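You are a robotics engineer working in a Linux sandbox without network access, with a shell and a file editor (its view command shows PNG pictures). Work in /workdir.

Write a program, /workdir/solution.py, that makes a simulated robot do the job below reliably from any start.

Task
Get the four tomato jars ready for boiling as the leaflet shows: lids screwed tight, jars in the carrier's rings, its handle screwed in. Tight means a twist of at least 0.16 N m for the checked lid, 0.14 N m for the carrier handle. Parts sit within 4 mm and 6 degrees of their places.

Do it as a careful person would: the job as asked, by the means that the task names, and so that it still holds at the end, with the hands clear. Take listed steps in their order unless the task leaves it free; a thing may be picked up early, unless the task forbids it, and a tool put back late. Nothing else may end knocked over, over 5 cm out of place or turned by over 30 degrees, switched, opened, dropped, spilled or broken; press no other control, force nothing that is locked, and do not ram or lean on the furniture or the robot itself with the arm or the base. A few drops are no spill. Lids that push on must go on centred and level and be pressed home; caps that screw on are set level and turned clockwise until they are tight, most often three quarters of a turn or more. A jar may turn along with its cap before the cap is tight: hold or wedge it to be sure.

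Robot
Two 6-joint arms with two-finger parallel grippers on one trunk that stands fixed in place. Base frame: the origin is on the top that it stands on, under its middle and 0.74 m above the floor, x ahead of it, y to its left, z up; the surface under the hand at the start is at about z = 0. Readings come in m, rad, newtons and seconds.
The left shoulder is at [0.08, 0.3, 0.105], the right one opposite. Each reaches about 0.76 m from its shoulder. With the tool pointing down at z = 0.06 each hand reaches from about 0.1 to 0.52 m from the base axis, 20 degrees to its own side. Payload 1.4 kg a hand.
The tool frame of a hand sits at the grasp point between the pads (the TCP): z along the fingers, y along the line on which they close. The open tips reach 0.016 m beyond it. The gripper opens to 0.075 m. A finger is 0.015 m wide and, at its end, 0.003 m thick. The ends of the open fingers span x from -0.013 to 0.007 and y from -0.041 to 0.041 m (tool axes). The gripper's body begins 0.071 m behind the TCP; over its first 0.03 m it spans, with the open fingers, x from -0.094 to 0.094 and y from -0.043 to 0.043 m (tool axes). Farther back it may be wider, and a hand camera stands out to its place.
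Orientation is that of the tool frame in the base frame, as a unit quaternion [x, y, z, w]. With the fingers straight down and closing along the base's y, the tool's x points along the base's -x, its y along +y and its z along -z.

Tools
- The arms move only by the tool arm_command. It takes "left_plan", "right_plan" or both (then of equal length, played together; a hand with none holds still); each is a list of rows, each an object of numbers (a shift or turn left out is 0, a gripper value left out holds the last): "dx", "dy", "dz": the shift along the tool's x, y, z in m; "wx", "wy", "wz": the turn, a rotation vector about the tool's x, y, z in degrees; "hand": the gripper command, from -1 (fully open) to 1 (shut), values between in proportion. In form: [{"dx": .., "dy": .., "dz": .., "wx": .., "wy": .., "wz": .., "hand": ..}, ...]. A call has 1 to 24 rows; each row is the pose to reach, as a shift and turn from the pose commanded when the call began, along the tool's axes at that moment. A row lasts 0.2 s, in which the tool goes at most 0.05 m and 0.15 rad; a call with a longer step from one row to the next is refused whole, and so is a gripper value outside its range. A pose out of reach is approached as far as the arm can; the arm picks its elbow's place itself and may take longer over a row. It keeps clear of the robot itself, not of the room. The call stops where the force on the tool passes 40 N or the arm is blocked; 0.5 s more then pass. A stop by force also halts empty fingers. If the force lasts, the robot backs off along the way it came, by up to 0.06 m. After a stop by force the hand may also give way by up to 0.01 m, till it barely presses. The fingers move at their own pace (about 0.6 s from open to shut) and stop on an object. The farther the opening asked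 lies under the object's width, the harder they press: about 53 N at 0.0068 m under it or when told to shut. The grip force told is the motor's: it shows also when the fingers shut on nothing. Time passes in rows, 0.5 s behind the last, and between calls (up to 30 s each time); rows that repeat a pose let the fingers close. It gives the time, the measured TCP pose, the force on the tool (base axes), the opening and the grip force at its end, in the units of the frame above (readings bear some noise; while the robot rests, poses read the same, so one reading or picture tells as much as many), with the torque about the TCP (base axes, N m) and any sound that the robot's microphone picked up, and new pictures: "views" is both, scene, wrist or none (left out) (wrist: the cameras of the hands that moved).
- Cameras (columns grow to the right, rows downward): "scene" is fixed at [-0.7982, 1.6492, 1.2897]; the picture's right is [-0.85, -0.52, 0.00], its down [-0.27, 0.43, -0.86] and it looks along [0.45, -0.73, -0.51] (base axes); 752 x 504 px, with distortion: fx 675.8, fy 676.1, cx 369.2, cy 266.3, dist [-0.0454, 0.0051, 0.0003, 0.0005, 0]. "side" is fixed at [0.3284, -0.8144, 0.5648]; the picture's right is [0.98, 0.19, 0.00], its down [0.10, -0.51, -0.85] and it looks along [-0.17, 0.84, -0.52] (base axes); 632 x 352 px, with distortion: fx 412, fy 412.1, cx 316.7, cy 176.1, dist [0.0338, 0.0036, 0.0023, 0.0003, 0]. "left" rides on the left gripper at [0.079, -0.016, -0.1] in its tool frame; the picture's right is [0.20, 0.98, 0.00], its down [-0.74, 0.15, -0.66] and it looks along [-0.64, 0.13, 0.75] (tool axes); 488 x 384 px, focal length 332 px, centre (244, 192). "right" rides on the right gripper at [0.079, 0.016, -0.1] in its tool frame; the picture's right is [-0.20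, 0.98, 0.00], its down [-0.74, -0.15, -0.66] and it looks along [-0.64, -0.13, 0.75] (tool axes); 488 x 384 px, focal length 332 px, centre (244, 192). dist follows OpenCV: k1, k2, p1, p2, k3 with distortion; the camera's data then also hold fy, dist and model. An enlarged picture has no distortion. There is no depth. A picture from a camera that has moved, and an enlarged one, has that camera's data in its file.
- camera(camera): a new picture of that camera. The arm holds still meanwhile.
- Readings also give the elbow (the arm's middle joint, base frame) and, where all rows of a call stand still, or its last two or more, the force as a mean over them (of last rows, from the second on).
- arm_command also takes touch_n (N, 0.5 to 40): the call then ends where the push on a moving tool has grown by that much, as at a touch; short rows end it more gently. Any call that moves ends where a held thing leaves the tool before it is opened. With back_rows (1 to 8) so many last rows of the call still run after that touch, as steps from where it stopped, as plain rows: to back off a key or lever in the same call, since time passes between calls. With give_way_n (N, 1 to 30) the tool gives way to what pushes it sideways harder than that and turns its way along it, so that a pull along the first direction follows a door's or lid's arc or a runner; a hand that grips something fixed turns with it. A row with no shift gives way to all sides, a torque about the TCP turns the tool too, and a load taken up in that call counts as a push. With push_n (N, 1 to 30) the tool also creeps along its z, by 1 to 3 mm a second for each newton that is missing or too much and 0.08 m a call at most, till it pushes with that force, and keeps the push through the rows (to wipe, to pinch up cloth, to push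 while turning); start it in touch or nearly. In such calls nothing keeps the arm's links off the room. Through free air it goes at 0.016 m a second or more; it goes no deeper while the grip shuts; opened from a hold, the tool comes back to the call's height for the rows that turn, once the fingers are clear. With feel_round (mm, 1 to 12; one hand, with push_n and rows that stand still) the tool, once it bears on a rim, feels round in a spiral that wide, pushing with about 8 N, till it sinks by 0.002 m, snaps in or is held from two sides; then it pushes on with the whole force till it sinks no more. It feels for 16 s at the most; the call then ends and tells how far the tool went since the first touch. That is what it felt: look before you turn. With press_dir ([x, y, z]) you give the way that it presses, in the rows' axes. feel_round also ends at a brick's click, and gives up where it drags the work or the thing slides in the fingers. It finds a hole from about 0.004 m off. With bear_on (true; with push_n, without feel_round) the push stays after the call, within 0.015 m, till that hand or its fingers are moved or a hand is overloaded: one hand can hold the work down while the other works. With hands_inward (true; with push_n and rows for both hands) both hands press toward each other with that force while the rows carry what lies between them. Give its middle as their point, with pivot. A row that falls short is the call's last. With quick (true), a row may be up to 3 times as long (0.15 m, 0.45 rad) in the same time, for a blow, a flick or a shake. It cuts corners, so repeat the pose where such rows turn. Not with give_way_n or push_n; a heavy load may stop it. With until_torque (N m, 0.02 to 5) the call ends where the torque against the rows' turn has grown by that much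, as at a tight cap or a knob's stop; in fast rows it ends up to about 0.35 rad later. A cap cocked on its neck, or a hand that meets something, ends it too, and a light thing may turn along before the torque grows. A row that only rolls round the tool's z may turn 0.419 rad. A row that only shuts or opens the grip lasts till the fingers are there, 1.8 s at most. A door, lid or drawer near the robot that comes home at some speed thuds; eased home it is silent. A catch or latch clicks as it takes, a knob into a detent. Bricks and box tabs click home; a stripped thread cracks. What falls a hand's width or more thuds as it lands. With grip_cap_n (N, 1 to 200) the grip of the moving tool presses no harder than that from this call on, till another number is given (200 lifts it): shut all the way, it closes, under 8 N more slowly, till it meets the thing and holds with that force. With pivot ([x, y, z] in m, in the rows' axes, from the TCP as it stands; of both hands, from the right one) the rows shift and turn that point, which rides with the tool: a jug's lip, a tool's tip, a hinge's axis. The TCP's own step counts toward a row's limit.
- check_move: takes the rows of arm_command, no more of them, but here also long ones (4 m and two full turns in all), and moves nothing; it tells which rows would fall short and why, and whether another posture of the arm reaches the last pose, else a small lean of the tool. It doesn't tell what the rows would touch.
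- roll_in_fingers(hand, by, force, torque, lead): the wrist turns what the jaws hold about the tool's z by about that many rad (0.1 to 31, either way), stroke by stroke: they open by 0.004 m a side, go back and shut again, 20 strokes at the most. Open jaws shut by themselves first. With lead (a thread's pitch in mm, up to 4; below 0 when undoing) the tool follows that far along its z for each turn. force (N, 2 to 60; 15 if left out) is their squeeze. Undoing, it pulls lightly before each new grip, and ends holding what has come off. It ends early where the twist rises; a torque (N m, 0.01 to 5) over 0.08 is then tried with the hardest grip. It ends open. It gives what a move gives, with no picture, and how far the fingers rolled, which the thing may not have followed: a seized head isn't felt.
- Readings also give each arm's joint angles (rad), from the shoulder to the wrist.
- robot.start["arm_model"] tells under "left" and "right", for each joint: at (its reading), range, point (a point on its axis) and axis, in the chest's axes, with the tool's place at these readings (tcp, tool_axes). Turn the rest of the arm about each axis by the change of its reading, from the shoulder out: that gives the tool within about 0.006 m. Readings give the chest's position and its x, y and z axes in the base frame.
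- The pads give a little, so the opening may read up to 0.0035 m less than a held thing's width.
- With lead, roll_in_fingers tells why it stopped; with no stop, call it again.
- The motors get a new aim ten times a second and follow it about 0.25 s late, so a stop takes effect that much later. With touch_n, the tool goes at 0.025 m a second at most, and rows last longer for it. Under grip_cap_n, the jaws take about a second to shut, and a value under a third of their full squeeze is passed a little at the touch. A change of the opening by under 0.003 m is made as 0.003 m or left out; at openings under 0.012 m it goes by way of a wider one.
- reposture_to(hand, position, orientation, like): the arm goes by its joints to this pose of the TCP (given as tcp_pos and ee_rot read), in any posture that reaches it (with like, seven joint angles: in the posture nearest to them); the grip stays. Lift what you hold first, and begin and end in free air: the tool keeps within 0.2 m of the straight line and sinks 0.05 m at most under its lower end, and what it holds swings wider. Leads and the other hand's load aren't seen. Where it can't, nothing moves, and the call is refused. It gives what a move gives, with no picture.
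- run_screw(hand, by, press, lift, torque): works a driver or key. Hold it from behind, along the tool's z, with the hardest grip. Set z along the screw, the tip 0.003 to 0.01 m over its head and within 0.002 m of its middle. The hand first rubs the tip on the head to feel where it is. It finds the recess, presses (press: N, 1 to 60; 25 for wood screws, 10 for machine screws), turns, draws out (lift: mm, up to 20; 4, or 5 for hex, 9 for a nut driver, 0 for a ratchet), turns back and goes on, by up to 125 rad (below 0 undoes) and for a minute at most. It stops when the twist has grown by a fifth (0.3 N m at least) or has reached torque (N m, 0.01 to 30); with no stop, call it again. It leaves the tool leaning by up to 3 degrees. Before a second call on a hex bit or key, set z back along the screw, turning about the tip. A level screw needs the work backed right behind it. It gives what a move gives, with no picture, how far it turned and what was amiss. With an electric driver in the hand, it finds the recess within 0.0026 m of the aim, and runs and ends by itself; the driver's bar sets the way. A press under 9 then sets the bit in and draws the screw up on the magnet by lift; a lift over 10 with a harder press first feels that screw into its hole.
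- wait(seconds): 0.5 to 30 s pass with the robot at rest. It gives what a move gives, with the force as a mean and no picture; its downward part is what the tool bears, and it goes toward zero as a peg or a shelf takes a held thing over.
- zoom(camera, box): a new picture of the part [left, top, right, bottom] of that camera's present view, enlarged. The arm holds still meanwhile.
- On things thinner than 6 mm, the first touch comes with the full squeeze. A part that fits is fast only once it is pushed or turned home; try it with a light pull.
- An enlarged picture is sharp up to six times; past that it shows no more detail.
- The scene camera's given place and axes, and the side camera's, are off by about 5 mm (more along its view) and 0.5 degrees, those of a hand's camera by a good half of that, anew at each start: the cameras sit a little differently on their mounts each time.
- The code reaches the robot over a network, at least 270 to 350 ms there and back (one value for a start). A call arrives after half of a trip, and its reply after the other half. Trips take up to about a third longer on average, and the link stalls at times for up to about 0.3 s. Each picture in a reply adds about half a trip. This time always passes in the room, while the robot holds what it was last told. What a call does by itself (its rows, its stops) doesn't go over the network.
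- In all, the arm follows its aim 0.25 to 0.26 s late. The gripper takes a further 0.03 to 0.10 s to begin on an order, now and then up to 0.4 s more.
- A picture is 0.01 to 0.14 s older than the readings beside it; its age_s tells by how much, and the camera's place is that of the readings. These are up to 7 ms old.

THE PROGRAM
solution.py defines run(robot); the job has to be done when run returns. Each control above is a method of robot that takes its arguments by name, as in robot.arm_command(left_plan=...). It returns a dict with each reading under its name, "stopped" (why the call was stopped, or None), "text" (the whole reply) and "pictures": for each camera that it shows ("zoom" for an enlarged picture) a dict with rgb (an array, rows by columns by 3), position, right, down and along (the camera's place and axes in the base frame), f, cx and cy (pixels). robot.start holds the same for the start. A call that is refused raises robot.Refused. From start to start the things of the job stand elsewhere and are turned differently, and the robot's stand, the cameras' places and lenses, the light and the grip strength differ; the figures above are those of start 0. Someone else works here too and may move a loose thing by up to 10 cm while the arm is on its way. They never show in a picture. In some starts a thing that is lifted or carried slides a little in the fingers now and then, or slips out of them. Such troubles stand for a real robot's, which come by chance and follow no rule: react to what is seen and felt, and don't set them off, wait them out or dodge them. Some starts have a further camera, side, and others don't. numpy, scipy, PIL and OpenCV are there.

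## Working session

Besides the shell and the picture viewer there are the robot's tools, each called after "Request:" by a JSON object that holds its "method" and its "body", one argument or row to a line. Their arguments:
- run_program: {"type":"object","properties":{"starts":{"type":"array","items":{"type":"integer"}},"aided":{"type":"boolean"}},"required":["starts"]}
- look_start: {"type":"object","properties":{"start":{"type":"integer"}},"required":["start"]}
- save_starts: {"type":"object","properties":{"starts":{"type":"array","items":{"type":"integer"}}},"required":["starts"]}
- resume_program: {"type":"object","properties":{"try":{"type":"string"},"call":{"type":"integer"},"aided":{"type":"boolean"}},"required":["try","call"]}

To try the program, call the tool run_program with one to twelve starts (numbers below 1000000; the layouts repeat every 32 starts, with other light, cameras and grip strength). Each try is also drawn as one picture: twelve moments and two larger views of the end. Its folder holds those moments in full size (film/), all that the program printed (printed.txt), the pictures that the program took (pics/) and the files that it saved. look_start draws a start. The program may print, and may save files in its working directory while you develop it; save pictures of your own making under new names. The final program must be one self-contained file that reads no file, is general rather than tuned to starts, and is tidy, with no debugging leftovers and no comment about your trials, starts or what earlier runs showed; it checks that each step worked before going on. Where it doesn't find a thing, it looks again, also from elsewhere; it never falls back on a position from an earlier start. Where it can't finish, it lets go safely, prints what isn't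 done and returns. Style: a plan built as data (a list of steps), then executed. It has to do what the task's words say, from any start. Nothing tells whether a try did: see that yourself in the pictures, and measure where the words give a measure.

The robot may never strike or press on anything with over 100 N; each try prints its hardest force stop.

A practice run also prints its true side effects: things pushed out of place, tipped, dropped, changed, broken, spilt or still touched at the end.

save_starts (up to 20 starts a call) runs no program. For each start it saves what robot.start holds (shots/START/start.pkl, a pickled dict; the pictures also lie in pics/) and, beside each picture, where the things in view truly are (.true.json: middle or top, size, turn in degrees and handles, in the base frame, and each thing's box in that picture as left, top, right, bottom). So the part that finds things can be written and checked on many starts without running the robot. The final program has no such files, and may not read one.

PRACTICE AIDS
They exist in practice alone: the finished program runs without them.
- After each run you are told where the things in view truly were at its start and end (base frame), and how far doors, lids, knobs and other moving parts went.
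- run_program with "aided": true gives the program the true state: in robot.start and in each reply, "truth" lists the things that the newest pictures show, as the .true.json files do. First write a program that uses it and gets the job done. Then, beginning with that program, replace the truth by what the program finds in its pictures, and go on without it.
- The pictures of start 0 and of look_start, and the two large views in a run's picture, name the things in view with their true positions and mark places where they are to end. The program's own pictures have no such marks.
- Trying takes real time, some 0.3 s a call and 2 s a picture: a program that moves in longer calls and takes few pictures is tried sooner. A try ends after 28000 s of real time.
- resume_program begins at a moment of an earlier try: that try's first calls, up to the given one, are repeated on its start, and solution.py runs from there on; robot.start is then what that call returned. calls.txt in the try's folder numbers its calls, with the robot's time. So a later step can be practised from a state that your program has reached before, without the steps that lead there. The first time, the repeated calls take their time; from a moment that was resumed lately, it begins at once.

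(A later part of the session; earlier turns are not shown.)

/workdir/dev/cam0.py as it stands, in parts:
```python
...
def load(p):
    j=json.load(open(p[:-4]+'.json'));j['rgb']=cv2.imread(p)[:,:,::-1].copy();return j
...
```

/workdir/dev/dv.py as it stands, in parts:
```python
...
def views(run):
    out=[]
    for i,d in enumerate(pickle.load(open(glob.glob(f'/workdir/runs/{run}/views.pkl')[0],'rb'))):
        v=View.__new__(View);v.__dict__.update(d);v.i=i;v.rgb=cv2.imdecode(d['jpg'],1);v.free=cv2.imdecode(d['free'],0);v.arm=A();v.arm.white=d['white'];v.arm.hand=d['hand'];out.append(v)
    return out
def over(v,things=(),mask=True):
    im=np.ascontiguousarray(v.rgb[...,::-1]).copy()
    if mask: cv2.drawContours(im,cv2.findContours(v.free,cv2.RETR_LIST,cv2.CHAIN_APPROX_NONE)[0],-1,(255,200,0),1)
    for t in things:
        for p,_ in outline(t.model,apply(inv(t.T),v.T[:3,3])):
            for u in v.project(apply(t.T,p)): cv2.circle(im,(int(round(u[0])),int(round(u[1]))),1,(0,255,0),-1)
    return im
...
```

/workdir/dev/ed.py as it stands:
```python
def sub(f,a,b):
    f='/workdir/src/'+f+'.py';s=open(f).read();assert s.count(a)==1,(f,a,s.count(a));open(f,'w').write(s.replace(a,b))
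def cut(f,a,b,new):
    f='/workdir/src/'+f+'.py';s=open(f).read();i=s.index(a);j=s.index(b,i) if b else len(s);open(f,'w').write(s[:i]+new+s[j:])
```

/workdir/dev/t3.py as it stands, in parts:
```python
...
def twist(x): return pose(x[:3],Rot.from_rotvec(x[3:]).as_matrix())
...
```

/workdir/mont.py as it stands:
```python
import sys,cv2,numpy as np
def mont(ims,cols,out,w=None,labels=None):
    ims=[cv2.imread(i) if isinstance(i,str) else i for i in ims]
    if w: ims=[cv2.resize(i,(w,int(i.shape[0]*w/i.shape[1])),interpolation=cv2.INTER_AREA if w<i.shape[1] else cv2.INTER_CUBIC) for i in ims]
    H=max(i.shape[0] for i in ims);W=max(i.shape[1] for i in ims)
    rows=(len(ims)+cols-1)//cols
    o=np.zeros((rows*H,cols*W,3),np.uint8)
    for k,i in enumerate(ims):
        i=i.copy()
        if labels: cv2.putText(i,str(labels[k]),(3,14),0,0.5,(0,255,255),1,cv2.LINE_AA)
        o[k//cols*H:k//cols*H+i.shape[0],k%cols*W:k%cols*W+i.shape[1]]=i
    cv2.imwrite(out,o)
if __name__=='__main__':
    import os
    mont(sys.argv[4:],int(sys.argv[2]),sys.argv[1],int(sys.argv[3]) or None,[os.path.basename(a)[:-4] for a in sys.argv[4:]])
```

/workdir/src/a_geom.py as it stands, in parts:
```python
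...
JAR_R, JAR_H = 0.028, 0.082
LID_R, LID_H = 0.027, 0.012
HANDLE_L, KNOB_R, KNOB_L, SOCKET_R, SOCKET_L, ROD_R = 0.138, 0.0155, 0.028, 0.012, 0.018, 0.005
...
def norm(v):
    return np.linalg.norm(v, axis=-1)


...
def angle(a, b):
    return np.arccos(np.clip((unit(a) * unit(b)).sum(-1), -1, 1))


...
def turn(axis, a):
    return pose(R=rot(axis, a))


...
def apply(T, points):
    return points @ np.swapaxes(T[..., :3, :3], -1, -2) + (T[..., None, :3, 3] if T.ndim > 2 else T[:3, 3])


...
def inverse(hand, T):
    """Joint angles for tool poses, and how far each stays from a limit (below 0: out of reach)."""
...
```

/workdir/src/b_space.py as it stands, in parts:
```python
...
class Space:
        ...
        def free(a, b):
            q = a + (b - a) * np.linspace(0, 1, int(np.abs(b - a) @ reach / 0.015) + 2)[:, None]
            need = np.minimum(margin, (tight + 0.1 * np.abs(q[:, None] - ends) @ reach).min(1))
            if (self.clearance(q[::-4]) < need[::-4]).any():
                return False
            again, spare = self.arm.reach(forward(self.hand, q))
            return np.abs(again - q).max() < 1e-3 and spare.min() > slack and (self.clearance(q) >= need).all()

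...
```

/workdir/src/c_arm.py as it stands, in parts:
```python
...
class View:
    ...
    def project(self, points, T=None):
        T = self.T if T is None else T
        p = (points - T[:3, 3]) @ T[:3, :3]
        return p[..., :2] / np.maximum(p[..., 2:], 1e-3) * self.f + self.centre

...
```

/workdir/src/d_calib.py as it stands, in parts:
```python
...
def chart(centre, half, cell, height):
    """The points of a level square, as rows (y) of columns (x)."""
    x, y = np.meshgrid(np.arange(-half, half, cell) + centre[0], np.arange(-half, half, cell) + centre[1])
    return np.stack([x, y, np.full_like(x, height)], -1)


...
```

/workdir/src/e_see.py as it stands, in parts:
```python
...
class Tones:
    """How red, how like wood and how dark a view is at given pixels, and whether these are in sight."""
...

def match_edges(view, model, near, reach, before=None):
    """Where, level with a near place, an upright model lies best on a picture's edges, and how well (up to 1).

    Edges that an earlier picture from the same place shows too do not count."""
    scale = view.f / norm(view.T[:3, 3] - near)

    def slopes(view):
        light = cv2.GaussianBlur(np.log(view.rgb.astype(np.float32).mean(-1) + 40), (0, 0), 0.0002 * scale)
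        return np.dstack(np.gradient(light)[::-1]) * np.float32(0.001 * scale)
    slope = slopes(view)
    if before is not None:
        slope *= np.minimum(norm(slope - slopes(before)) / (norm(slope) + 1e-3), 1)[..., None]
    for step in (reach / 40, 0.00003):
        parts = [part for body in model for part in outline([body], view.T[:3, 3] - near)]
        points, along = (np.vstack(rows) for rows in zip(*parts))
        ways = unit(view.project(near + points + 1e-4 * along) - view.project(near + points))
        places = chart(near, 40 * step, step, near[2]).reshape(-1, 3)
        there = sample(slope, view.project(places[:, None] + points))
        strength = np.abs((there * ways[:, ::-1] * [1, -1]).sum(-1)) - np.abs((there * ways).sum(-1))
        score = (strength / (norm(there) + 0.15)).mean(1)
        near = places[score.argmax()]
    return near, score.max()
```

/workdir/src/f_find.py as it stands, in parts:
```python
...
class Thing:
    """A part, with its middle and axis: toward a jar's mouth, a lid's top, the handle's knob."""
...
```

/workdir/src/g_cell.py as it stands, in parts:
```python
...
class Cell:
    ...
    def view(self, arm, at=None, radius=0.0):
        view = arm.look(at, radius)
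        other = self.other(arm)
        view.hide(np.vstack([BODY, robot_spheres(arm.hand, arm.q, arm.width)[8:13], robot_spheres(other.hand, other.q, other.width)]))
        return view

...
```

```bash
cd /workdir/dev && cat > r5.py <<'E'
from dv import *
CHECK=0.00972
DISC=chart((0,0),0.022,0.001,LID_H/2).reshape(-1,3);DISC=DISC[norm(DISC[:,:2])<0.021]
def fit_checks(view,T):
    pixels=view.project(apply(T,DISC));tones=Tones(view,pixels[None]);free=tones.free[0]
    red,rays=tones.pure_red[0,free],view.rays(pixels[free])
    def misfit(x):
        local=inv(T@twist(x*[.01,.01,.01,1,1,0])@turn(2,x[5]))
        eye,ways=apply(local,view.T[:3,3]),rays@local[:3,:3].T
        spots=(eye+ways*(LID_H/2-eye[2])/ways[:,2:])[:,:2]
        W=np.c_[np.sin(spots*2*np.pi/CHECK).sum(1),DISC[free]]
        return W@np.linalg.lstsq(W,red)[0]-red
    h=min(rad(np.arange(0,180,4)),key=lambda a:norm(misfit(np.r_[np.zeros(5),a])))
    f=min((least_squares(misfit,[0,0,0,0,a,h],max_nfev=20) for a in(-.2,0,.2)),key=lambda f:f.cost)
    return T@twist(f.x*[.01,.01,.01,1,1,0]),f.fun.std()/red.std()
if __name__=='__main__':
  O=[]
  for d in sys.argv[1:]:
    V=views('035_start'+d);R=pickle.load(open(f'/workdir/runs/035_start{d}/R.pkl','rb'));A=[]
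    for r in R:
        v=V[r['v']];l,j=r['tl']
        if l['centre'][2]<.08 or abs(j['centre'][2]-.05)>.002: continue
        T,res=fit_checks(v,r['old']);seat=l['centre'][2]<.0925 and l['tilt']-j['tilt']<4
        A.append([*(T[:3,3]-l['centre'])*1e3,np.degrees(angle(T[:3,2],Z))-l['tilt'],res,seat,(T[2,3]+.025*norm(T[:2,2])-.091)*1e3,(inv(v.tool)@T)[1,3]*1e3,np.degrees((inv(v.tool)@T)[1,2])]);O.append(dict(r,d=d,new=T,res=res,seat=seat,vt=v.tool))
    A=np.array(A);s=A[:,5]>0
    print(d,'err',A[:,:4].mean(0).round(1),A[:,:4].std(0).round(1),'res max %.2f'%A[:,4].max(),'edge seated',np.sort(A[s,6]).round(1),'not',np.sort(A[~s,6])[:4].round(1),'in hand y,tiltx',np.median(A[:,7:],0).round(1))
  pickle.dump(O,open('r5.pkl','wb'))
E
time python3 r5.py 1 3 5 8 11 15 17 18 22 23 24 26
```

```text
1 err [ 1.3  0.8 -0.  -0.2] [1.1 0.8 0.4 0.4] res max 0.76 edge seated [-1.1  0.2  0.3] not [4.4 5.5 5.7 6. ] in hand y,tiltx [-0.3  0.5]
3 err [-0.3 -0.  -0.2 -0.1] [0.5 0.6 0.3 0.3] res max 0.35 edge seated [-0.9 -0.4  0.3] not [2.  5.8 5.9 6. ] in hand y,tiltx [-0.3 -0.7]
5 err [ 2.1 -2.2 -0.2  0.2] [0.5 0.7 0.5 0.3] res max 0.32 edge seated [-1.8 -0.2 -0.1  0.1] not [2.8 4.  5.8 5.9] in hand y,tiltx [-0.1 -0.1]
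8 err [1.4 0.2 0.  1.4] [0.4 0.9 0.8 2. ] res max 0.68 edge seated [-0.7  1.   1.4] not [4.9 5.  5.4 5.5] in hand y,tiltx [-0.1  0.4]
11 err [ 0.9 -0.6  0.3  0.2] [0.9 0.6 0.8 0.7] res max 0.41 edge seated [0.  0.3] not [3.6 6.3 6.4 6.5] in hand y,tiltx [ 0.2 -0.1]
15 err [ 1.3 -0.8  0.7  0.7] [0.7 0.7 0.7 1.2] res max 0.72 edge seated [-0.   0.5  2.2] not [5.7 5.8 6.3 6.5] in hand y,tiltx [-0.5  0.3]
17 err [ 0.8 -0.4  0.4 -0. ] [0.5 0.6 0.3 0.3] res max 0.43 edge seated [-0.   0.6  0.7  2.4] not [6.3 6.5 6.6 6.6] in hand y,tiltx [0.  0.5]
18 err [ 0.5 -0.7  0.3 -0.1] [0.4 0.6 0.4 0.4] res max 0.34 edge seated [-0.8 -0.3  0.2  0.3  0.4] not [5.9 6.3 6.3 6.3] in hand y,tiltx [ 0.1 -0.1]
22 err [ 1.5 -0.1  0.6 -0.2] [0.9 0.6 0.9 0.7] res max 0.47 edge seated [-1.5] not [6.3 6.5 6.8 6.8] in hand y,tiltx [0.2 0.2]
23 err [-0.4  0.7  0.2  0. ] [1.  0.7 0.5 0.4] res max 0.33 edge seated [-0.8 -0.8  0.4] not [4.  6.3 6.5 6.5] in hand y,tiltx [ 0.1 -0.6]
24 err [ 0.  -0.5 -0.4  0.2] [0.4 0.5 0.6 0.3] res max 0.28 edge seated [-0.7  0.3] not [5.3 5.5 5.8 5.8] in hand y,tiltx [-0.2 -0.6]
26 err [ 1.5 -0.3  0.8  1. ] [0.5 0.4 0.9 2.7] res max 0.63 edge seated [-0.8  0.3  0.4] not [4.8 5.3 5.6 6.3] in hand y,tiltx [-0.2 -0.8]
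real	0m23.810s
user	0m23.440s
sys	0m0.259s
```

```bash
cd /workdir/dev && cat > r6.py <<'E'
from dv import *
O=pickle.load(open('r5.pkl','rb'));ims=[];lab=[];seen={}
for r in O:
    l,j=r['tl'];e=np.degrees(angle(r['new'][:3,2],Z))-l['tilt'];edge=(r['new'][2,3]+.025*norm(r['new'][:2,2])-.091)*1e3
    if r['res']>.55 or abs(e)>2 or 1.2<edge<4.5:
        print(r['d'],r['no'],r['var'],r['k'],'res %.2f'%r['res'],'tilt err %.1f'%e,l['tilt'],j['tilt'],l['centre'][2],(np.array(l['centre'])-j['centre'])[:2]*1e3,(r['new'][:3,3]-l['centre'])*1e3,'edge %.1f'%edge)
        if (r['res']>.55 or abs(e)>2) and seen.get(r['d'],0)<2:
            seen[r['d']]=seen.get(r['d'],0)+1;v=views('035_start'+r['d'])[r['v']];ims.append(cv2.resize(over(v,[Thing(LID,r['new'])])[70:260,140:350],None,fx=2,fy=2));lab.append(r['d'])
mont(ims,4,'/workdir/v/a.png',370,lab)
E
python3 r6.py
```

```text
1 4 1 1 res 0.76 tilt err 0.5 0 0 0.091 [0. 0.] [-2.1   3.25 -0.02] edge 0.2
1 5 2 1 res 0.24 tilt err -0.3 1 0 0.095 [1. 0.] [ 0.84 -0.26  0.12] edge 4.4
3 8 1 0 res 0.28 tilt err -0.5 1 0 0.093 [0. 1.] [-0.23 -0.61 -0.2 ] edge 2.0
5 9 2 0 res 0.31 tilt err -0.0 1 0 0.094 [-1.  0.] [ 2.12 -2.09  0.6 ] edge 4.0
5 12 2 3 res 0.31 tilt err 0.2 0 0 0.094 [0. 1.] [ 1.96 -2.34 -0.27] edge 2.8
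8 11 1 0 res 0.49 tilt err 2.2 1 0 0.097 [ 1. -6.] [ 0.98 -0.2  -0.37] edge 7.0
8 11 1 3 res 0.65 tilt err 6.4 1 0 0.097 [ 1. -8.] [ 2.07 -0.89  0.32] edge 9.5
8 11 1 4 res 0.64 tilt err 5.5 1 0 0.097 [ 2. -7.] [ 1.64 -1.    0.64] edge 9.5
8 11 1 5 res 0.65 tilt err 5.0 2 0 0.097 [ 2. -6.] [ 1.54 -1.51  1.32] edge 10.4
8 11 1 6 res 0.65 tilt err 3.3 2 0 0.097 [ 2. -7.] [ 1.66 -0.11  1.17] edge 9.5
8 11 1 7 res 0.68 tilt err 4.3 2 0 0.097 [ 1. -6.] [ 1.74 -1.07  0.7 ] edge 9.5
8 13 3 5 res 0.24 tilt err 0.8 2 2 0.092 [1. 0.] [ 1.24  1.06 -0.88] edge 1.4
11 13 3 1 res 0.41 tilt err 2.6 12 0 0.094 [3. 2.] [ 0.91 -1.28 -1.98] edge 7.3
11 13 3 3 res 0.35 tilt err 0.4 5 1 0.092 [1. 0.] [ 1.51 -0.53  0.25] edge 3.6
15 19 2 7 res 0.30 tilt err -0.5 2 0 0.092 [0. 0.] [ 0.8  -0.64  0.48] edge 2.2
15 20 3 1 res 0.56 tilt err 1.4 1 0 0.097 [ 2. -7.] [ 1.25 -1.5   0.55] edge 7.6
15 20 3 2 res 0.58 tilt err 2.3 1 0 0.097 [ 2. -6.] [ 0.97 -1.95  1.19] edge 8.6
15 20 3 3 res 0.64 tilt err 2.7 2 0 0.096 [ 2. -5.] [ 0.36 -1.86  2.34] edge 9.4
15 20 3 4 res 0.61 tilt err 0.6 2 0 0.097 [ 3. -5.] [ 1.06 -1.93  1.31] edge 8.4
15 20 3 5 res 0.62 tilt err 2.3 2 0 0.097 [ 3. -5.] [ 0.89 -1.23  1.27] edge 9.1
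15 20 3 6 res 0.70 tilt err 5.1 2 0 0.097 [ 3. -5.] [ 0.71 -2.37  1.34] edge 10.4
15 20 3 7 res 0.72 tilt err 2.4 3 0 0.096 [ 2. -4.] [ 2.18 -1.09  1.83] edge 9.2
17 18 1 0 res 0.38 tilt err 0.2 3 0 0.092 [-1.  0.] [ 1.   -0.57  0.07] edge 2.4
23 29 1 2 res 0.33 tilt err -0.0 5 0 0.092 [1. 0.] [-1.13 -0.25  0.86] edge 4.0
26 32 1 3 res 0.59 tilt err 2.6 2 0 0.097 [ 2. -4.] [ 1.03 -0.89  2.31] edge 10.3
26 32 1 4 res 0.57 tilt err 3.5 1 0 0.097 [ 2. -5.] [ 1.81 -0.41  2.83] edge 10.8
26 32 1 5 res 0.61 tilt err 3.7 1 0 0.097 [ 1. -6.] [ 2.35 -0.04  3.06] edge 11.1
26 32 1 6 res 0.63 tilt err 8.5 5 0 0.096 [ 0. -3.] [ 0.8  -1.15  0.51] edge 11.4
26 32 1 7 res 0.58 tilt err 11.3 3 0 0.096 [ 1. -3.] [ 0.63 -0.67  0.46] edge 11.6
```

View /workdir/v/a.png

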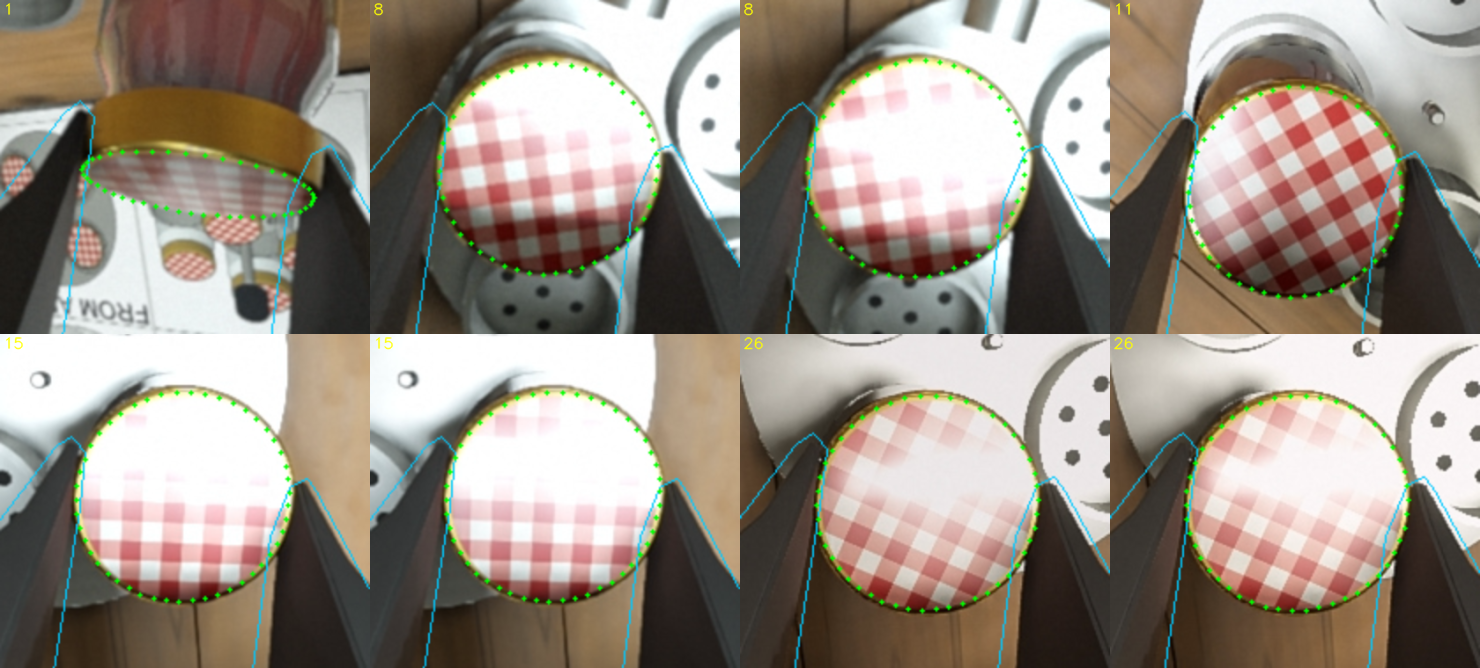

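```bash
cd /workdir/dev && python3 - <<'E'
from ed import *
sub('e_see','''def match_edges(view''','''def fit_checks(view, T):
    """A lid's pose from the checks on its top, which show a tilt better than its outline does; None if they don't fit.

    Their brightness and contrast may vary smoothly, as under glare."""
    disc = chart((0, 0), 0.022, 0.0013, LID_H / 2).reshape(-1, 3)
    tones = Tones(view, view.project(apply(T, disc))[None])
    used = tones.free[0] & (norm(disc[:, :2]) < 0.0215)
    if used.sum() < 500:
        return None
    red, rays = tones.pure_red[0, used], apply(T, disc[used]) - view.T[:3, 3]
    smooth = np.exp(-(norm(disc[used, None] - np.r_[0.018 * CIRCLE[::6], [0 * Z]]) / 0.014) ** 2)
    spread = np.array([0.003, 0.003, 0.003, 0.15, 0.15, 0])

    def misfit(x):
        local = inv(T @ twist(x * spread) @ turn(2, x[5]))
        eye, ways = apply(local, view.T[:3, 3]), rays @ local[:3, :3].T
        waves = np.sin((eye + ways * (LID_H / 2 - eye[2]) / ways[:, 2:])[:, :2] * 2 * np.pi / CHECKS).sum(1)
        terms = np.hstack([smooth, smooth * waves[:, None]])
        return np.r_[(terms @ np.linalg.lstsq(terms, red, rcond=None)[0] - red) / (red.std() + 1e-3), 0.5 * x[:5]]
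    heading = min(rad(np.arange(0, 180, 4)), key=lambda a: norm(misfit(np.r_[np.zeros(5), a])))
    best = min((least_squares(misfit, [0, 0, 0, 0, tilt, heading], max_nfev=20) for tilt in (-1.5, 0, 1.5)), key=lambda fit: fit.cost)
    return T @ twist(best.x * spread) if best.fun.std() < 0.5 else None


def match_edges(view''')
sub('a_geom','LID_R, LID_H = 0.027, 0.012','LID_R, LID_H, CHECKS = 0.027, 0.012, 0.00972')
E
cat > r5.py <<'E'
from dv import *
import e_see
ls=e_see.least_squares;res=[]
def spy(*a,**k):
    f=ls(*a,**k);res.append(f.fun.std());return f
e_see.least_squares=spy
O=[]
for d in sys.argv[1:]:
    V=views('035_start'+d);R=pickle.load(open(f'/workdir/runs/035_start{d}/R.pkl','rb'));A=[];bad=0
    for r in R:
        v=V[r['v']];l,j=r['tl']
        if l['centre'][2]<.08 or abs(j['centre'][2]-.05)>.002: continue
        T=fit_checks(v,r['landed']);seat=l['centre'][2]<.0925 and l['tilt']-j['tilt']<4
        if T is None: bad+=1;continue
        A.append([*(T[:3,3]-l['centre'])*1e3,np.degrees(angle(T[:3,2],Z))-l['tilt'],min(res[-3:]),seat,(T[2,3]+.025*norm(T[:2,2])-.091)*1e3,(inv(v.tool)@T)[1,3]*1e3,np.degrees((inv(v.tool)@T)[1,2])]);O.append(dict(r,d=d,new=T,res=min(res[-3:]),seat=seat,vt=v.tool))
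    A=np.array(A);s=A[:,5]>0
    print(d,bad,'err',A[:,:4].mean(0).round(1),A[:,:4].std(0).round(1),'res max %.2f'%A[:,4].max(),'edge seated',np.sort(A[s,6]).round(1),'not',np.sort(A[~s,6])[:4].round(1),'in hand y,tiltx',np.median(A[:,7:],0).round(1))
pickle.dump(O,open('r5.pkl','wb'))
E
time python3 r5.py 1 3 5 8 11 15 17 18 22 23 24 26; python3 r6.py
```

```text
1 0 err [1.5 0.8 0.2 2.1] [0.8 0.9 1.1 9.8] res max 0.46 edge seated [-1.2  0.3 21.9] not [4.3 5.7 5.9 6. ] in hand y,tiltx [-0.3  0.3]
3 0 err [-0.2  0.1 -0.3 -0. ] [0.4 0.5 0.4 0.3] res max 0.32 edge seated [-1.4 -0.3  0.1] not [1.8 5.6 5.7 5.7] in hand y,tiltx [-0.2 -0.9]
5 0 err [ 2.  -2.2 -0.4 -0. ] [0.5 0.6 0.5 0.5] res max 0.33 edge seated [-1.9 -0.3 -0.2 -0. ] not [2.8 3.9 5.8 5.9] in hand y,tiltx [-0.1 -0.1]
8 0 err [1.4 0.2 0.  1.4] [0.4 0.9 0.8 2.1] res max 0.37 edge seated [-0.8  1.1  1.3] not [4.9 5.1 5.4 5.5] in hand y,tiltx [-0.1  0.4]
11 0 err [ 0.9 -0.7  0.3  0.1] [0.9 0.5 0.6 0.3] res max 0.30 edge seated [-0.1  0.1] not [3.8 5.9 6.3 6.4] in hand y,tiltx [ 0.3 -0.7]
15 0 err [ 1.3 -0.9  0.9  1.4] [0.7 0.7 0.8 1.9] res max 0.37 edge seated [-0.1  0.6  2.3] not [5.7 5.8 6.5 6.5] in hand y,tiltx [-0.5  0.3]
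17 0 err [ 0.9 -0.4  0.3  0. ] [0.5 0.6 0.3 0.3] res max 0.43 edge seated [-0.2  0.3  0.6  2.4] not [6.1 6.2 6.3 6.4] in hand y,tiltx [-0.   0.6]
18 0 err [ 0.5 -0.8  0.   0.2] [0.4 0.5 0.5 0.3] res max 0.33 edge seated [-0.9 -0.3  0.   0.3  0.6] not [5.9 5.9 6.  6. ] in hand y,tiltx [ 0.2 -0.1]
22 0 err [ 1.3 -0.1  0.3 -0.4] [0.8 0.6 0.6 0.9] res max 0.36 edge seated [-1.] not [5.4 5.6 6.3 6.4] in hand y,tiltx [0.1 1.1]
23 0 err [-0.4  0.7  0.3  0.1] [1.1 0.6 0.6 0.6] res max 0.34 edge seated [-0.9 -0.6  0.6] not [3.4 6.3 6.5 6.7] in hand y,tiltx [ 0.1 -0.8]
24 0 err [-0.2 -0.8 -0.8  0.6] [0.4 0.5 0.6 0.5] res max 0.29 edge seated [-0.8 -0.1] not [5.1 5.4 5.5 5.6] in hand y,tiltx [-0.1 -0.8]
26 0 err [ 1.5 -0.2  0.5  0.9] [0.4 0.4 0.7 1.8] res max 0.33 edge seated [-0.3  0.1  0.2] not [4.8 5.1 5.5 5.5] in hand y,tiltx [-0.1 -1.4]
1 4 1 1 res 0.46 tilt err 43.8 0 0 0.091 [0. 0.] [-0.17  3.88  4.55] edge 21.9
1 5 2 1 res 0.26 tilt err -0.2 1 0 0.095 [1. 0.] [ 1.05 -0.41 -0.09] edge 4.3
3 8 1 0 res 0.30 tilt err -0.2 1 0 0.093 [0. 1.] [ 0.14 -0.72 -0.53] edge 1.8
5 9 2 0 res 0.32 tilt err -0.0 1 0 0.094 [-1.  0.] [ 2.14 -2.03  0.48] edge 3.9
5 12 2 3 res 0.33 tilt err 0.2 0 0 0.094 [0. 1.] [ 1.92 -2.35 -0.29] edge 2.8
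8 11 1 1 res 0.26 tilt err 2.1 0 0 0.097 [ 2. -6.] [ 0.92 -1.24  0.04] edge 7.0
8 11 1 2 res 0.27 tilt err 3.1 0 0 0.097 [ 2. -7.] [ 1.01 -0.82  0.4 ] edge 7.7
8 11 1 3 res 0.35 tilt err 5.8 1 0 0.097 [ 1. -8.] [ 1.91 -1.32  0.52] edge 9.5
8 11 1 4 res 0.35 tilt err 5.7 1 0 0.097 [ 2. -7.] [ 1.46 -1.12  0.53] edge 9.4
8 11 1 5 res 0.35 tilt err 4.9 2 0 0.097 [ 2. -6.] [ 1.34 -1.54  1.07] edge 10.1
8 11 1 6 res 0.36 tilt err 4.5 2 0 0.097 [ 2. -7.] [ 1.6  -0.15  0.9 ] edge 9.7
8 11 1 7 res 0.37 tilt err 4.6 2 0 0.097 [ 1. -6.] [ 1.67 -1.07  0.36] edge 9.2
8 13 3 5 res 0.27 tilt err 0.7 2 2 0.092 [1. 0.] [ 1.22  1.1  -0.89] edge 1.3
11 13 3 3 res 0.29 tilt err -0.1 5 1 0.092 [1. 0.] [ 1.69 -0.47  0.67] edge 3.8
15 19 2 7 res 0.29 tilt err -0.1 2 0 0.092 [0. 0.] [ 0.84 -0.62  0.46] edge 2.3
15 20 3 1 res 0.28 tilt err 4.6 1 0 0.097 [ 2. -7.] [ 0.99 -1.93  1.43] edge 9.9
15 20 3 2 res 0.30 tilt err 5.3 1 0 0.097 [ 2. -6.] [ 0.69 -2.21  1.77] edge 10.5
15 20 3 3 res 0.34 tilt err 4.8 2 0 0.096 [ 2. -5.] [ 0.14 -2.04  2.97] edge 10.9
15 20 3 4 res 0.31 tilt err 4.8 2 0 0.097 [ 3. -5.] [ 0.7  -2.24  1.86] edge 10.8
15 20 3 5 res 0.32 tilt err 4.9 2 0 0.097 [ 3. -5.] [ 0.66 -1.42  1.79] edge 10.8
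15 20 3 6 res 0.36 tilt err 4.0 2 0 0.097 [ 3. -5.] [ 0.39 -2.31  1.27] edge 9.9
15 20 3 7 res 0.37 tilt err 4.0 3 0 0.096 [ 2. -4.] [ 2.05 -1.5   3.14] edge 11.2
17 18 1 0 res 0.39 tilt err 0.2 3 0 0.092 [-1.  0.] [ 1.01 -0.6  -0.01] edge 2.4
23 29 1 2 res 0.34 tilt err -0.8 5 0 0.092 [1. 0.] [-1.06 -0.09  0.59] edge 3.4
26 32 1 1 res 0.28 tilt err 2.9 0 0 0.097 [ 2. -4.] [1.75 0.17 0.75] edge 8.0
26 32 1 2 res 0.27 tilt err 3.8 1 0 0.097 [ 2. -3.] [ 0.93 -0.63  0.95] edge 9.1
26 32 1 3 res 0.32 tilt err 4.9 2 0 0.097 [ 2. -4.] [ 0.75 -0.75  1.64] edge 10.6
26 32 1 4 res 0.30 tilt err 5.4 1 0 0.097 [ 2. -5.] [ 1.45 -0.09  1.61] edge 10.4
26 32 1 5 res 0.30 tilt err 4.9 1 0 0.097 [ 1. -6.] [2.   0.31 1.73] edge 10.3
26 32 1 7 res 0.26 tilt err 2.1 3 0 0.096 [ 1. -3.] [ 1.33 -0.02 -0.55] edge 6.7
real	0m30.395s
user	0m57.010s
sys	0m0.200s
```

```bash
cd /workdir/dev && cat > r7.py <<'E'
from dv import *
np.set_printoptions(precision=1)
O=pickle.load(open('r5.pkl','rb'))
for r in O:
    if (r['d'],r['no']) in (('8',11),('15',20),('26',32),('22',25)):
        l,j=r['tl'];H=inv(r['vt'])@r['new'];q=inverse(r['hand'],r['vt'])[0];y=r['vt'][:3,1];x=np.cross(y,-Z)
        print(r['d'],r['k'],'q',np.degrees(q).round(),'inhand',H[:3,3]*1e3,np.degrees(np.arcsin(H[:2,2])),'world lean x,y',np.degrees([r['new'][:3,2]@x,r['new'][:3,2]@y]),'true',l['tilt'],r['th'][0]['tilt'],'toolroll %.1f'%np.degrees(y[2]),'F',r['F'],'true off x,y',np.array([x,y])@(np.array(l['centre'])-j['centre'])*1e3)
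E
python3 r7.py
```

```text
8 0 q [ 19.  15.  96.  64.  72. 102.] inhand [-1.8 -0.1 10.9] [19.7  0.1] world lean x,y [0.9 0.1] true 1 1 toolroll -0.0 F [0.8 0.  4.8] true off x,y [ 5.8 -1.8]
8 1 q [ 18.  15.  97.  63.  70. 101.] inhand [-1.7 -0.2 10.7] [20.4  1.7] world lean x,y [-0.5  1.7] true 0 1 toolroll -0.4 F [2.  1.  6.8] true off x,y [ 5.7 -3.1]
8 2 q [ 18.  15.  98.  63.  69. 101.] inhand [-1.5 -0.3 10.4] [20.4  2.4] world lean x,y [-1.1  2.4] true 0 1 toolroll -0.4 F [ 0.3 -0.9  6.1] true off x,y [ 6.7 -3.3]
8 3 q [ 18.  15.  98.  62.  68. 101.] inhand [-0.9 -0.7  9.6] [21.9  6.8] world lean x,y [-0.8  6.8] true 1 1 toolroll 0.0 F [0.3 0.1 6.8] true off x,y [ 7.8 -2. ]
8 4 q [ 18.  15.  98.  62.  67. 101.] inhand [-1.2 -0.6  9.9] [21.7  6.5] world lean x,y [-1.2  6.5] true 1 3 toolroll -0.1 F [-0.6  0.6  6.3] true off x,y [ 6.7 -3. ]
8 5 q [ 17.  15.  98.  62.  67. 101.] inhand [-0.9 -0.7  9.7] [21.8  6.8] world lean x,y [-0.9  6.8] true 2 3 toolroll -0.0 F [4.1 1.  6.5] true off x,y [ 5.7 -2.8]
8 6 q [ 17.  15.  98.  62.  67. 101.] inhand [-1.  -0.6  9.7] [20.9  6.4] world lean x,y [-1.9  6.4] true 2 3 toolroll 0.2 F [2.4 0.7 5.2] true off x,y [ 6.7 -2.7]
8 7 q [ 18.  15.  98.  63.  67. 101.] inhand [-1.3 -0.8 10. ] [22.5  6.9] world lean x,y [-0.3  6.9] true 2 3 toolroll 0.3 F [-2.1  1.1  4.3] true off x,y [ 5.8 -1.6]
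15 0 q [ 26.  -9. 123.  62.  69. 101.] inhand [-1.5 -0.6 12.5] [19.1  1. ] world lean x,y [-2.6  1. ] true 1 1 toolroll -0.1 F [ 3.3 -0.7  7.9] true off x,y [ 6.  -4.8]
15 1 q [ 25.  -9. 124.  61.  67. 101.] inhand [-1.  -0.6 12.1] [17.9  0.8] world lean x,y [-5.5  0.8] true 1 1 toolroll -0.3 F [2.8 0.  6. ] true off x,y [ 6.2 -4. ]
15 2 q [ 24.  -9. 124.  61.  67. 100.] inhand [-0.8 -0.7 11.8] [17.6  1.2] world lean x,y [-6.2  1.2] true 1 2 toolroll -0.1 F [2.4 0.1 7.5] true off x,y [ 5.3 -3.6]
15 3 q [ 24.  -9. 124.  61.  67. 100.] inhand [-0.4 -0.7 11.4] [17.   0.7] world lean x,y [-6.7  0.7] true 2 2 toolroll 0.2 F [ 1.5 -0.4  5.2] true off x,y [ 4.3 -3. ]
15 4 q [ 24.  -9. 124.  61.  66. 100.] inhand [-0.7 -0.7 11.7] [17.7  1.4] world lean x,y [-6.6  1.4] true 2 3 toolroll 0.1 F [0.8 0.5 5. ] true off x,y [ 4.1 -4.1]
15 5 q [ 24.  -9. 124.  61.  66. 100.] inhand [-0.6 -0.7 11.6] [17.4  1.3] world lean x,y [-6.7  1.3] true 2 3 toolroll 0.0 F [ 2.5 -0.2  5.8] true off x,y [ 4.1 -4.2]
15 6 q [ 24.  -9. 124.  61.  66. 100.] inhand [-0.4 -0.7 11.4] [18.5  0.6] world lean x,y [-6.   0.6] true 2 3 toolroll 0.2 F [1.7 0.8 9.3] true off x,y [ 4.1 -4.1]
15 7 q [ 24.  -9. 124.  61.  66. 100.] inhand [ 0.2 -0.9 10.7] [17.2  1.1] world lean x,y [-6.9  1.1] true 3 4 toolroll 0.4 F [ 0.3 -0.2  6.9] true off x,y [ 3.4 -2.6]
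22 0 q [ 48.  28.  78.  68.  73. 108.] inhand [-2.7  0.1 12.7] [18.9  0.9] world lean x,y [1.4 0.9] true 0 1 toolroll 0.3 F [3.4 2.9 6.7] true off x,y [ 4.2 -3.1]
22 1 q [ 45.  27.  83.  63.  65. 106.] inhand [-2.9  0.1 12.4] [27.3  1.7] world lean x,y [1.7 1.7] true 1 7 toolroll 0.3 F [1.4 0.8 7. ] true off x,y [ 3.4 -3.6]
22 2 q [ 42.  26.  88.  59.  59. 105.] inhand [-2.9  0.1 12.1] [31.5  1.9] world lean x,y [-0.8  1.9] true 3 6 toolroll 0.2 F [-1.7 -3.2  4.9] true off x,y [ 2.5 -4.2]
22 3 q [ 42.  25.  89.  57.  58. 104.] inhand [-2.8  0.1 11.8] [33.   1.7] world lean x,y [-0.3  1.7] true 3 3 toolroll 0.6 F [2.7 1.1 4.6] true off x,y [ 1.6 -4.3]
22 4 q [ 42.  26.  89.  57.  56. 104.] inhand [-2.8  0.2 11.8] [34.   1.6] world lean x,y [-0.8  1.6] true 3 3 toolroll 0.4 F [-0.3 -0.6  5.4] true off x,y [ 2.9 -2.7]
22 5 q [ 41.  26.  89.  57.  55. 104.] inhand [-3.   0.1 11.9] [35.2  2.3] world lean x,y [-0.2  2.3] true 3 3 toolroll 0.4 F [-0.8 -0.5  5.6] true off x,y [ 4.2 -3. ]
22 6 q [ 41.  26.  89.  57.  55. 104.] inhand [-3.   0.  11.9] [36.2  2.6] world lean x,y [0.  2.6] true 3 3 toolroll -0.2 F [-0.4 -1.8  5.7] true off x,y [ 3.  -5.4]
22 7 q [ 41.  26.  89.  56.  55. 103.] inhand [-2.9  0.1 11.8] [37.   2.5] world lean x,y [0.9 2.5] true 2 2 toolroll 0.3 F [0.1 0.  5. ] true off x,y [ 3.4 -3.5]
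26 0 q [ 21.   1. 112.  64.  71.  97.] inhand [-3.7 -0.1 13. ] [18.1 -1.4] world lean x,y [-1.  -1.4] true 0 3 toolroll -0.4 F [ 2.3 -0.5  5.2] true off x,y [ 5.3 -3.8]
26 1 q [ 19.   1. 113.  63.  68.  95.] inhand [-3.8  0.  12.9] [19.9 -2.4] world lean x,y [-2.3 -2.4] true 0 2 toolroll -0.6 F [-0.4 -0.4  4.6] true off x,y [ 3.4 -3.4]
26 2 q [ 18.   2. 114.  63.  65.  93.] inhand [-3.6  0.  12.4] [21.4 -3. ] world lean x,y [-3.9 -3. ] true 1 2 toolroll -0.1 F [0.  0.9 3.9] true off x,y [ 2.4 -2.8]
26 3 q [ 18.   3. 114.  63.  64.  93.] inhand [-3.   0.  11.7] [19.8 -3.1] world lean x,y [-5.9 -3.1] true 2 2 toolroll 0.3 F [-2.4  1.3  3.9] true off x,y [ 3.3 -2.7]
26 4 q [ 17.   2. 114.  62.  64.  93.] inhand [-3.1  0.  11.8] [20.8 -3.2] world lean x,y [-5.6 -3.2] true 1 3 toolroll -0.1 F [-0.3 -0.3  4.5] true off x,y [ 4.3 -3.3]
26 5 q [ 17.   2. 114.  62.  64.  93.] inhand [-3.   0.  11.6] [21.4 -3.4] world lean x,y [-5.  -3.4] true 1 3 toolroll -0.4 F [ 1.6 -0.3  6.7] true off x,y [ 5.5 -2.8]
26 6 q [ 17.   2. 115.  62.  64.  93.] inhand [-4.5  0.3 14.4] [22.4 -2.7] world lean x,y [-3.8 -2.6] true 5 4 toolroll 0.0 F [ 2.7 -0.1  7.8] true off x,y [ 2.9 -0.7]
26 7 q [ 15.   3. 115.  61.  60.  91.] inhand [-4.8  0.4 13.9] [26.6 -3.7] world lean x,y [-3.5 -3.7] true 3 3 toolroll 0.1 F [2.1 0.5 5.6] true off x,y [ 2.6 -1.7]
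```

```bash
cd /workdir/dev && cat > r8.py <<'E'
import os;os.environ['OPENBLAS_NUM_THREADS']='1'
from dv import *
def fit(view,T,sharp,local,spread,cut):
    disc=chart((0,0),0.022,0.001,LID_H/2)
    tones=Tones(view,view.project(apply(T,disc)))
    used=tones.free&(norm(disc[...,:2])<0.022);red=tones.pure_red
    def near(a): return cv2.GaussianBlur(a*used,(0,0),4.5)/(cv2.GaussianBlur(np.float32(used),(0,0),4.5)+1e-6)
    con=np.sqrt(near((red-near(red))**2))
    if local: red=(red-near(red))/(con+local)
    used=used&(con>cut*con[used].max())
    red,rays=red[used],apply(T,disc[used])-view.T[:3,3]
    smooth=disc[used] if local else np.exp(-(norm(disc[used][:,None]-np.r_[0.018*CIRCLE[::6],[0*Z]])/0.014)**2)
    def misfit(x):
        L=inv(T@twist(x*spread)@turn(2,x[5]));eye,ways=apply(L,view.T[:3,3]),rays@L[:3,:3].T
        waves=np.tanh(sharp*np.sin((eye+ways*(LID_H/2-eye[2])/ways[:,2:])[:,:2]*2*np.pi/CHECKS)).sum(1)
        terms=np.hstack([smooth,smooth*waves[:,None]])
        return np.r_[(terms@np.linalg.lstsq(terms,red,rcond=None)[0]-red)/(red.std()+1e-3),x[:5]]
    heading=min(rad(np.arange(0,180,4)),key=lambda a:norm(misfit(np.r_[np.zeros(5),a])))
    best=min((least_squares(misfit,[0,0,0,0,t,heading],max_nfev=20) for t in(-1.5,0,1.5)),key=lambda f:f.cost)
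    return T@twist(best.x*spread),best.fun.std()
O=pickle.load(open('r5.pkl','rb'));V={d:views('035_start'+d) for d in {r['d'] for r in O}}
G=[r for r in O if (r['d'],r['no']) in (('8',11),('15',20),('26',32))];N=O[::8]
for sharp,local,cut in((.3,0,0),(2,0,0),(.3,.02,0),(2,.02,0),(2,.005,0),(2,.02,.25),(2,0,.3)):
  for spread in (np.array([.003,.003,.003,.15,.15,0]),np.array([.002,.0004,.002,.015,.15,0])):
    out=[]
    for S in(G,N):
        E=[]
        for r in S:
            T,res=fit(V[r['d']][r['v']],r['landed'],sharp,local,spread,cut);l=r['tl'][0];E.append([np.degrees(angle(T[:3,2],Z))-l['tilt'],(T[2,3]-l['centre'][2])*1e3,res])
        E=np.abs(E);out+=[E.mean(0),E.max(0)]
    print(sharp,local,cut,spread[1],*out)
E
time python3 r8.py
```

```text
0.3 0 0 0.003 [3.53 0.88 0.32] [5.18 2.46 0.38] [0.79 0.61 0.31] [5.18 2.38 0.37]
0.3 0 0 0.0004 [2.06 0.81 0.32] [4.63 1.85 0.39] [0.75 0.6  0.31] [4.56 2.44 0.37]
2 0 0 0.003 [2.02 0.61 0.29] [3.6  1.84 0.37] [0.59 0.56 0.22] [2.7  2.22 0.35]
2 0 0 0.0004 [1.13 0.66 0.29] [4.08 1.49 0.37] [0.58 0.55 0.22] [2.22 2.28 0.35]
0.3 0.02 0 0.003 [1.69 0.67 0.5 ] [5.6  1.44 0.63] [0.46 0.57 0.33] [1.58 2.5  0.59]
0.3 0.02 0 0.0004 [1.14 0.76 0.5 ] [5.21 1.92 0.63] [0.47 0.63 0.33] [1.15 2.57 0.59]
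2 0.02 0 0.003 [0.88 0.57 0.45] [3.23 1.2  0.6 ] [0.37 0.5  0.22] [0.99 2.31 0.57]
2 0.02 0 0.0004 [0.8  0.63 0.46] [3.72 1.63 0.61] [0.41 0.53 0.23] [0.9  2.36 0.57]
2 0.005 0 0.003 [0.98 0.58 0.48] [2.86 1.19 0.63] [0.39 0.5  0.23] [0.89 2.31 0.6 ]
2 0.005 0 0.0004 [0.9  0.62 0.49] [3.37 1.53 0.63] [0.43 0.54 0.23] [1.18 2.36 0.6 ]
2 0.02 0.25 0.003 [0.81 0.46 0.3 ] [2.33 1.62 0.5 ] [0.35 0.48 0.21] [0.79 2.31 0.37]
2 0.02 0.25 0.0004 [0.89 0.56 0.3 ] [4.14 1.69 0.51] [0.44 0.52 0.21] [1.13 2.36 0.37]
2 0 0.3 0.003 [1.34 0.48 0.26] [3.11 1.61 0.34] [0.47 0.55 0.22] [3.05 2.22 0.31]
2 0 0.3 0.0004 [1.07 0.54 0.26] [4.1  1.57 0.34] [0.55 0.54 0.22] [1.62 2.28 0.31]
real	1m17.256s
user	1m15.730s
sys	0m1.512s
```

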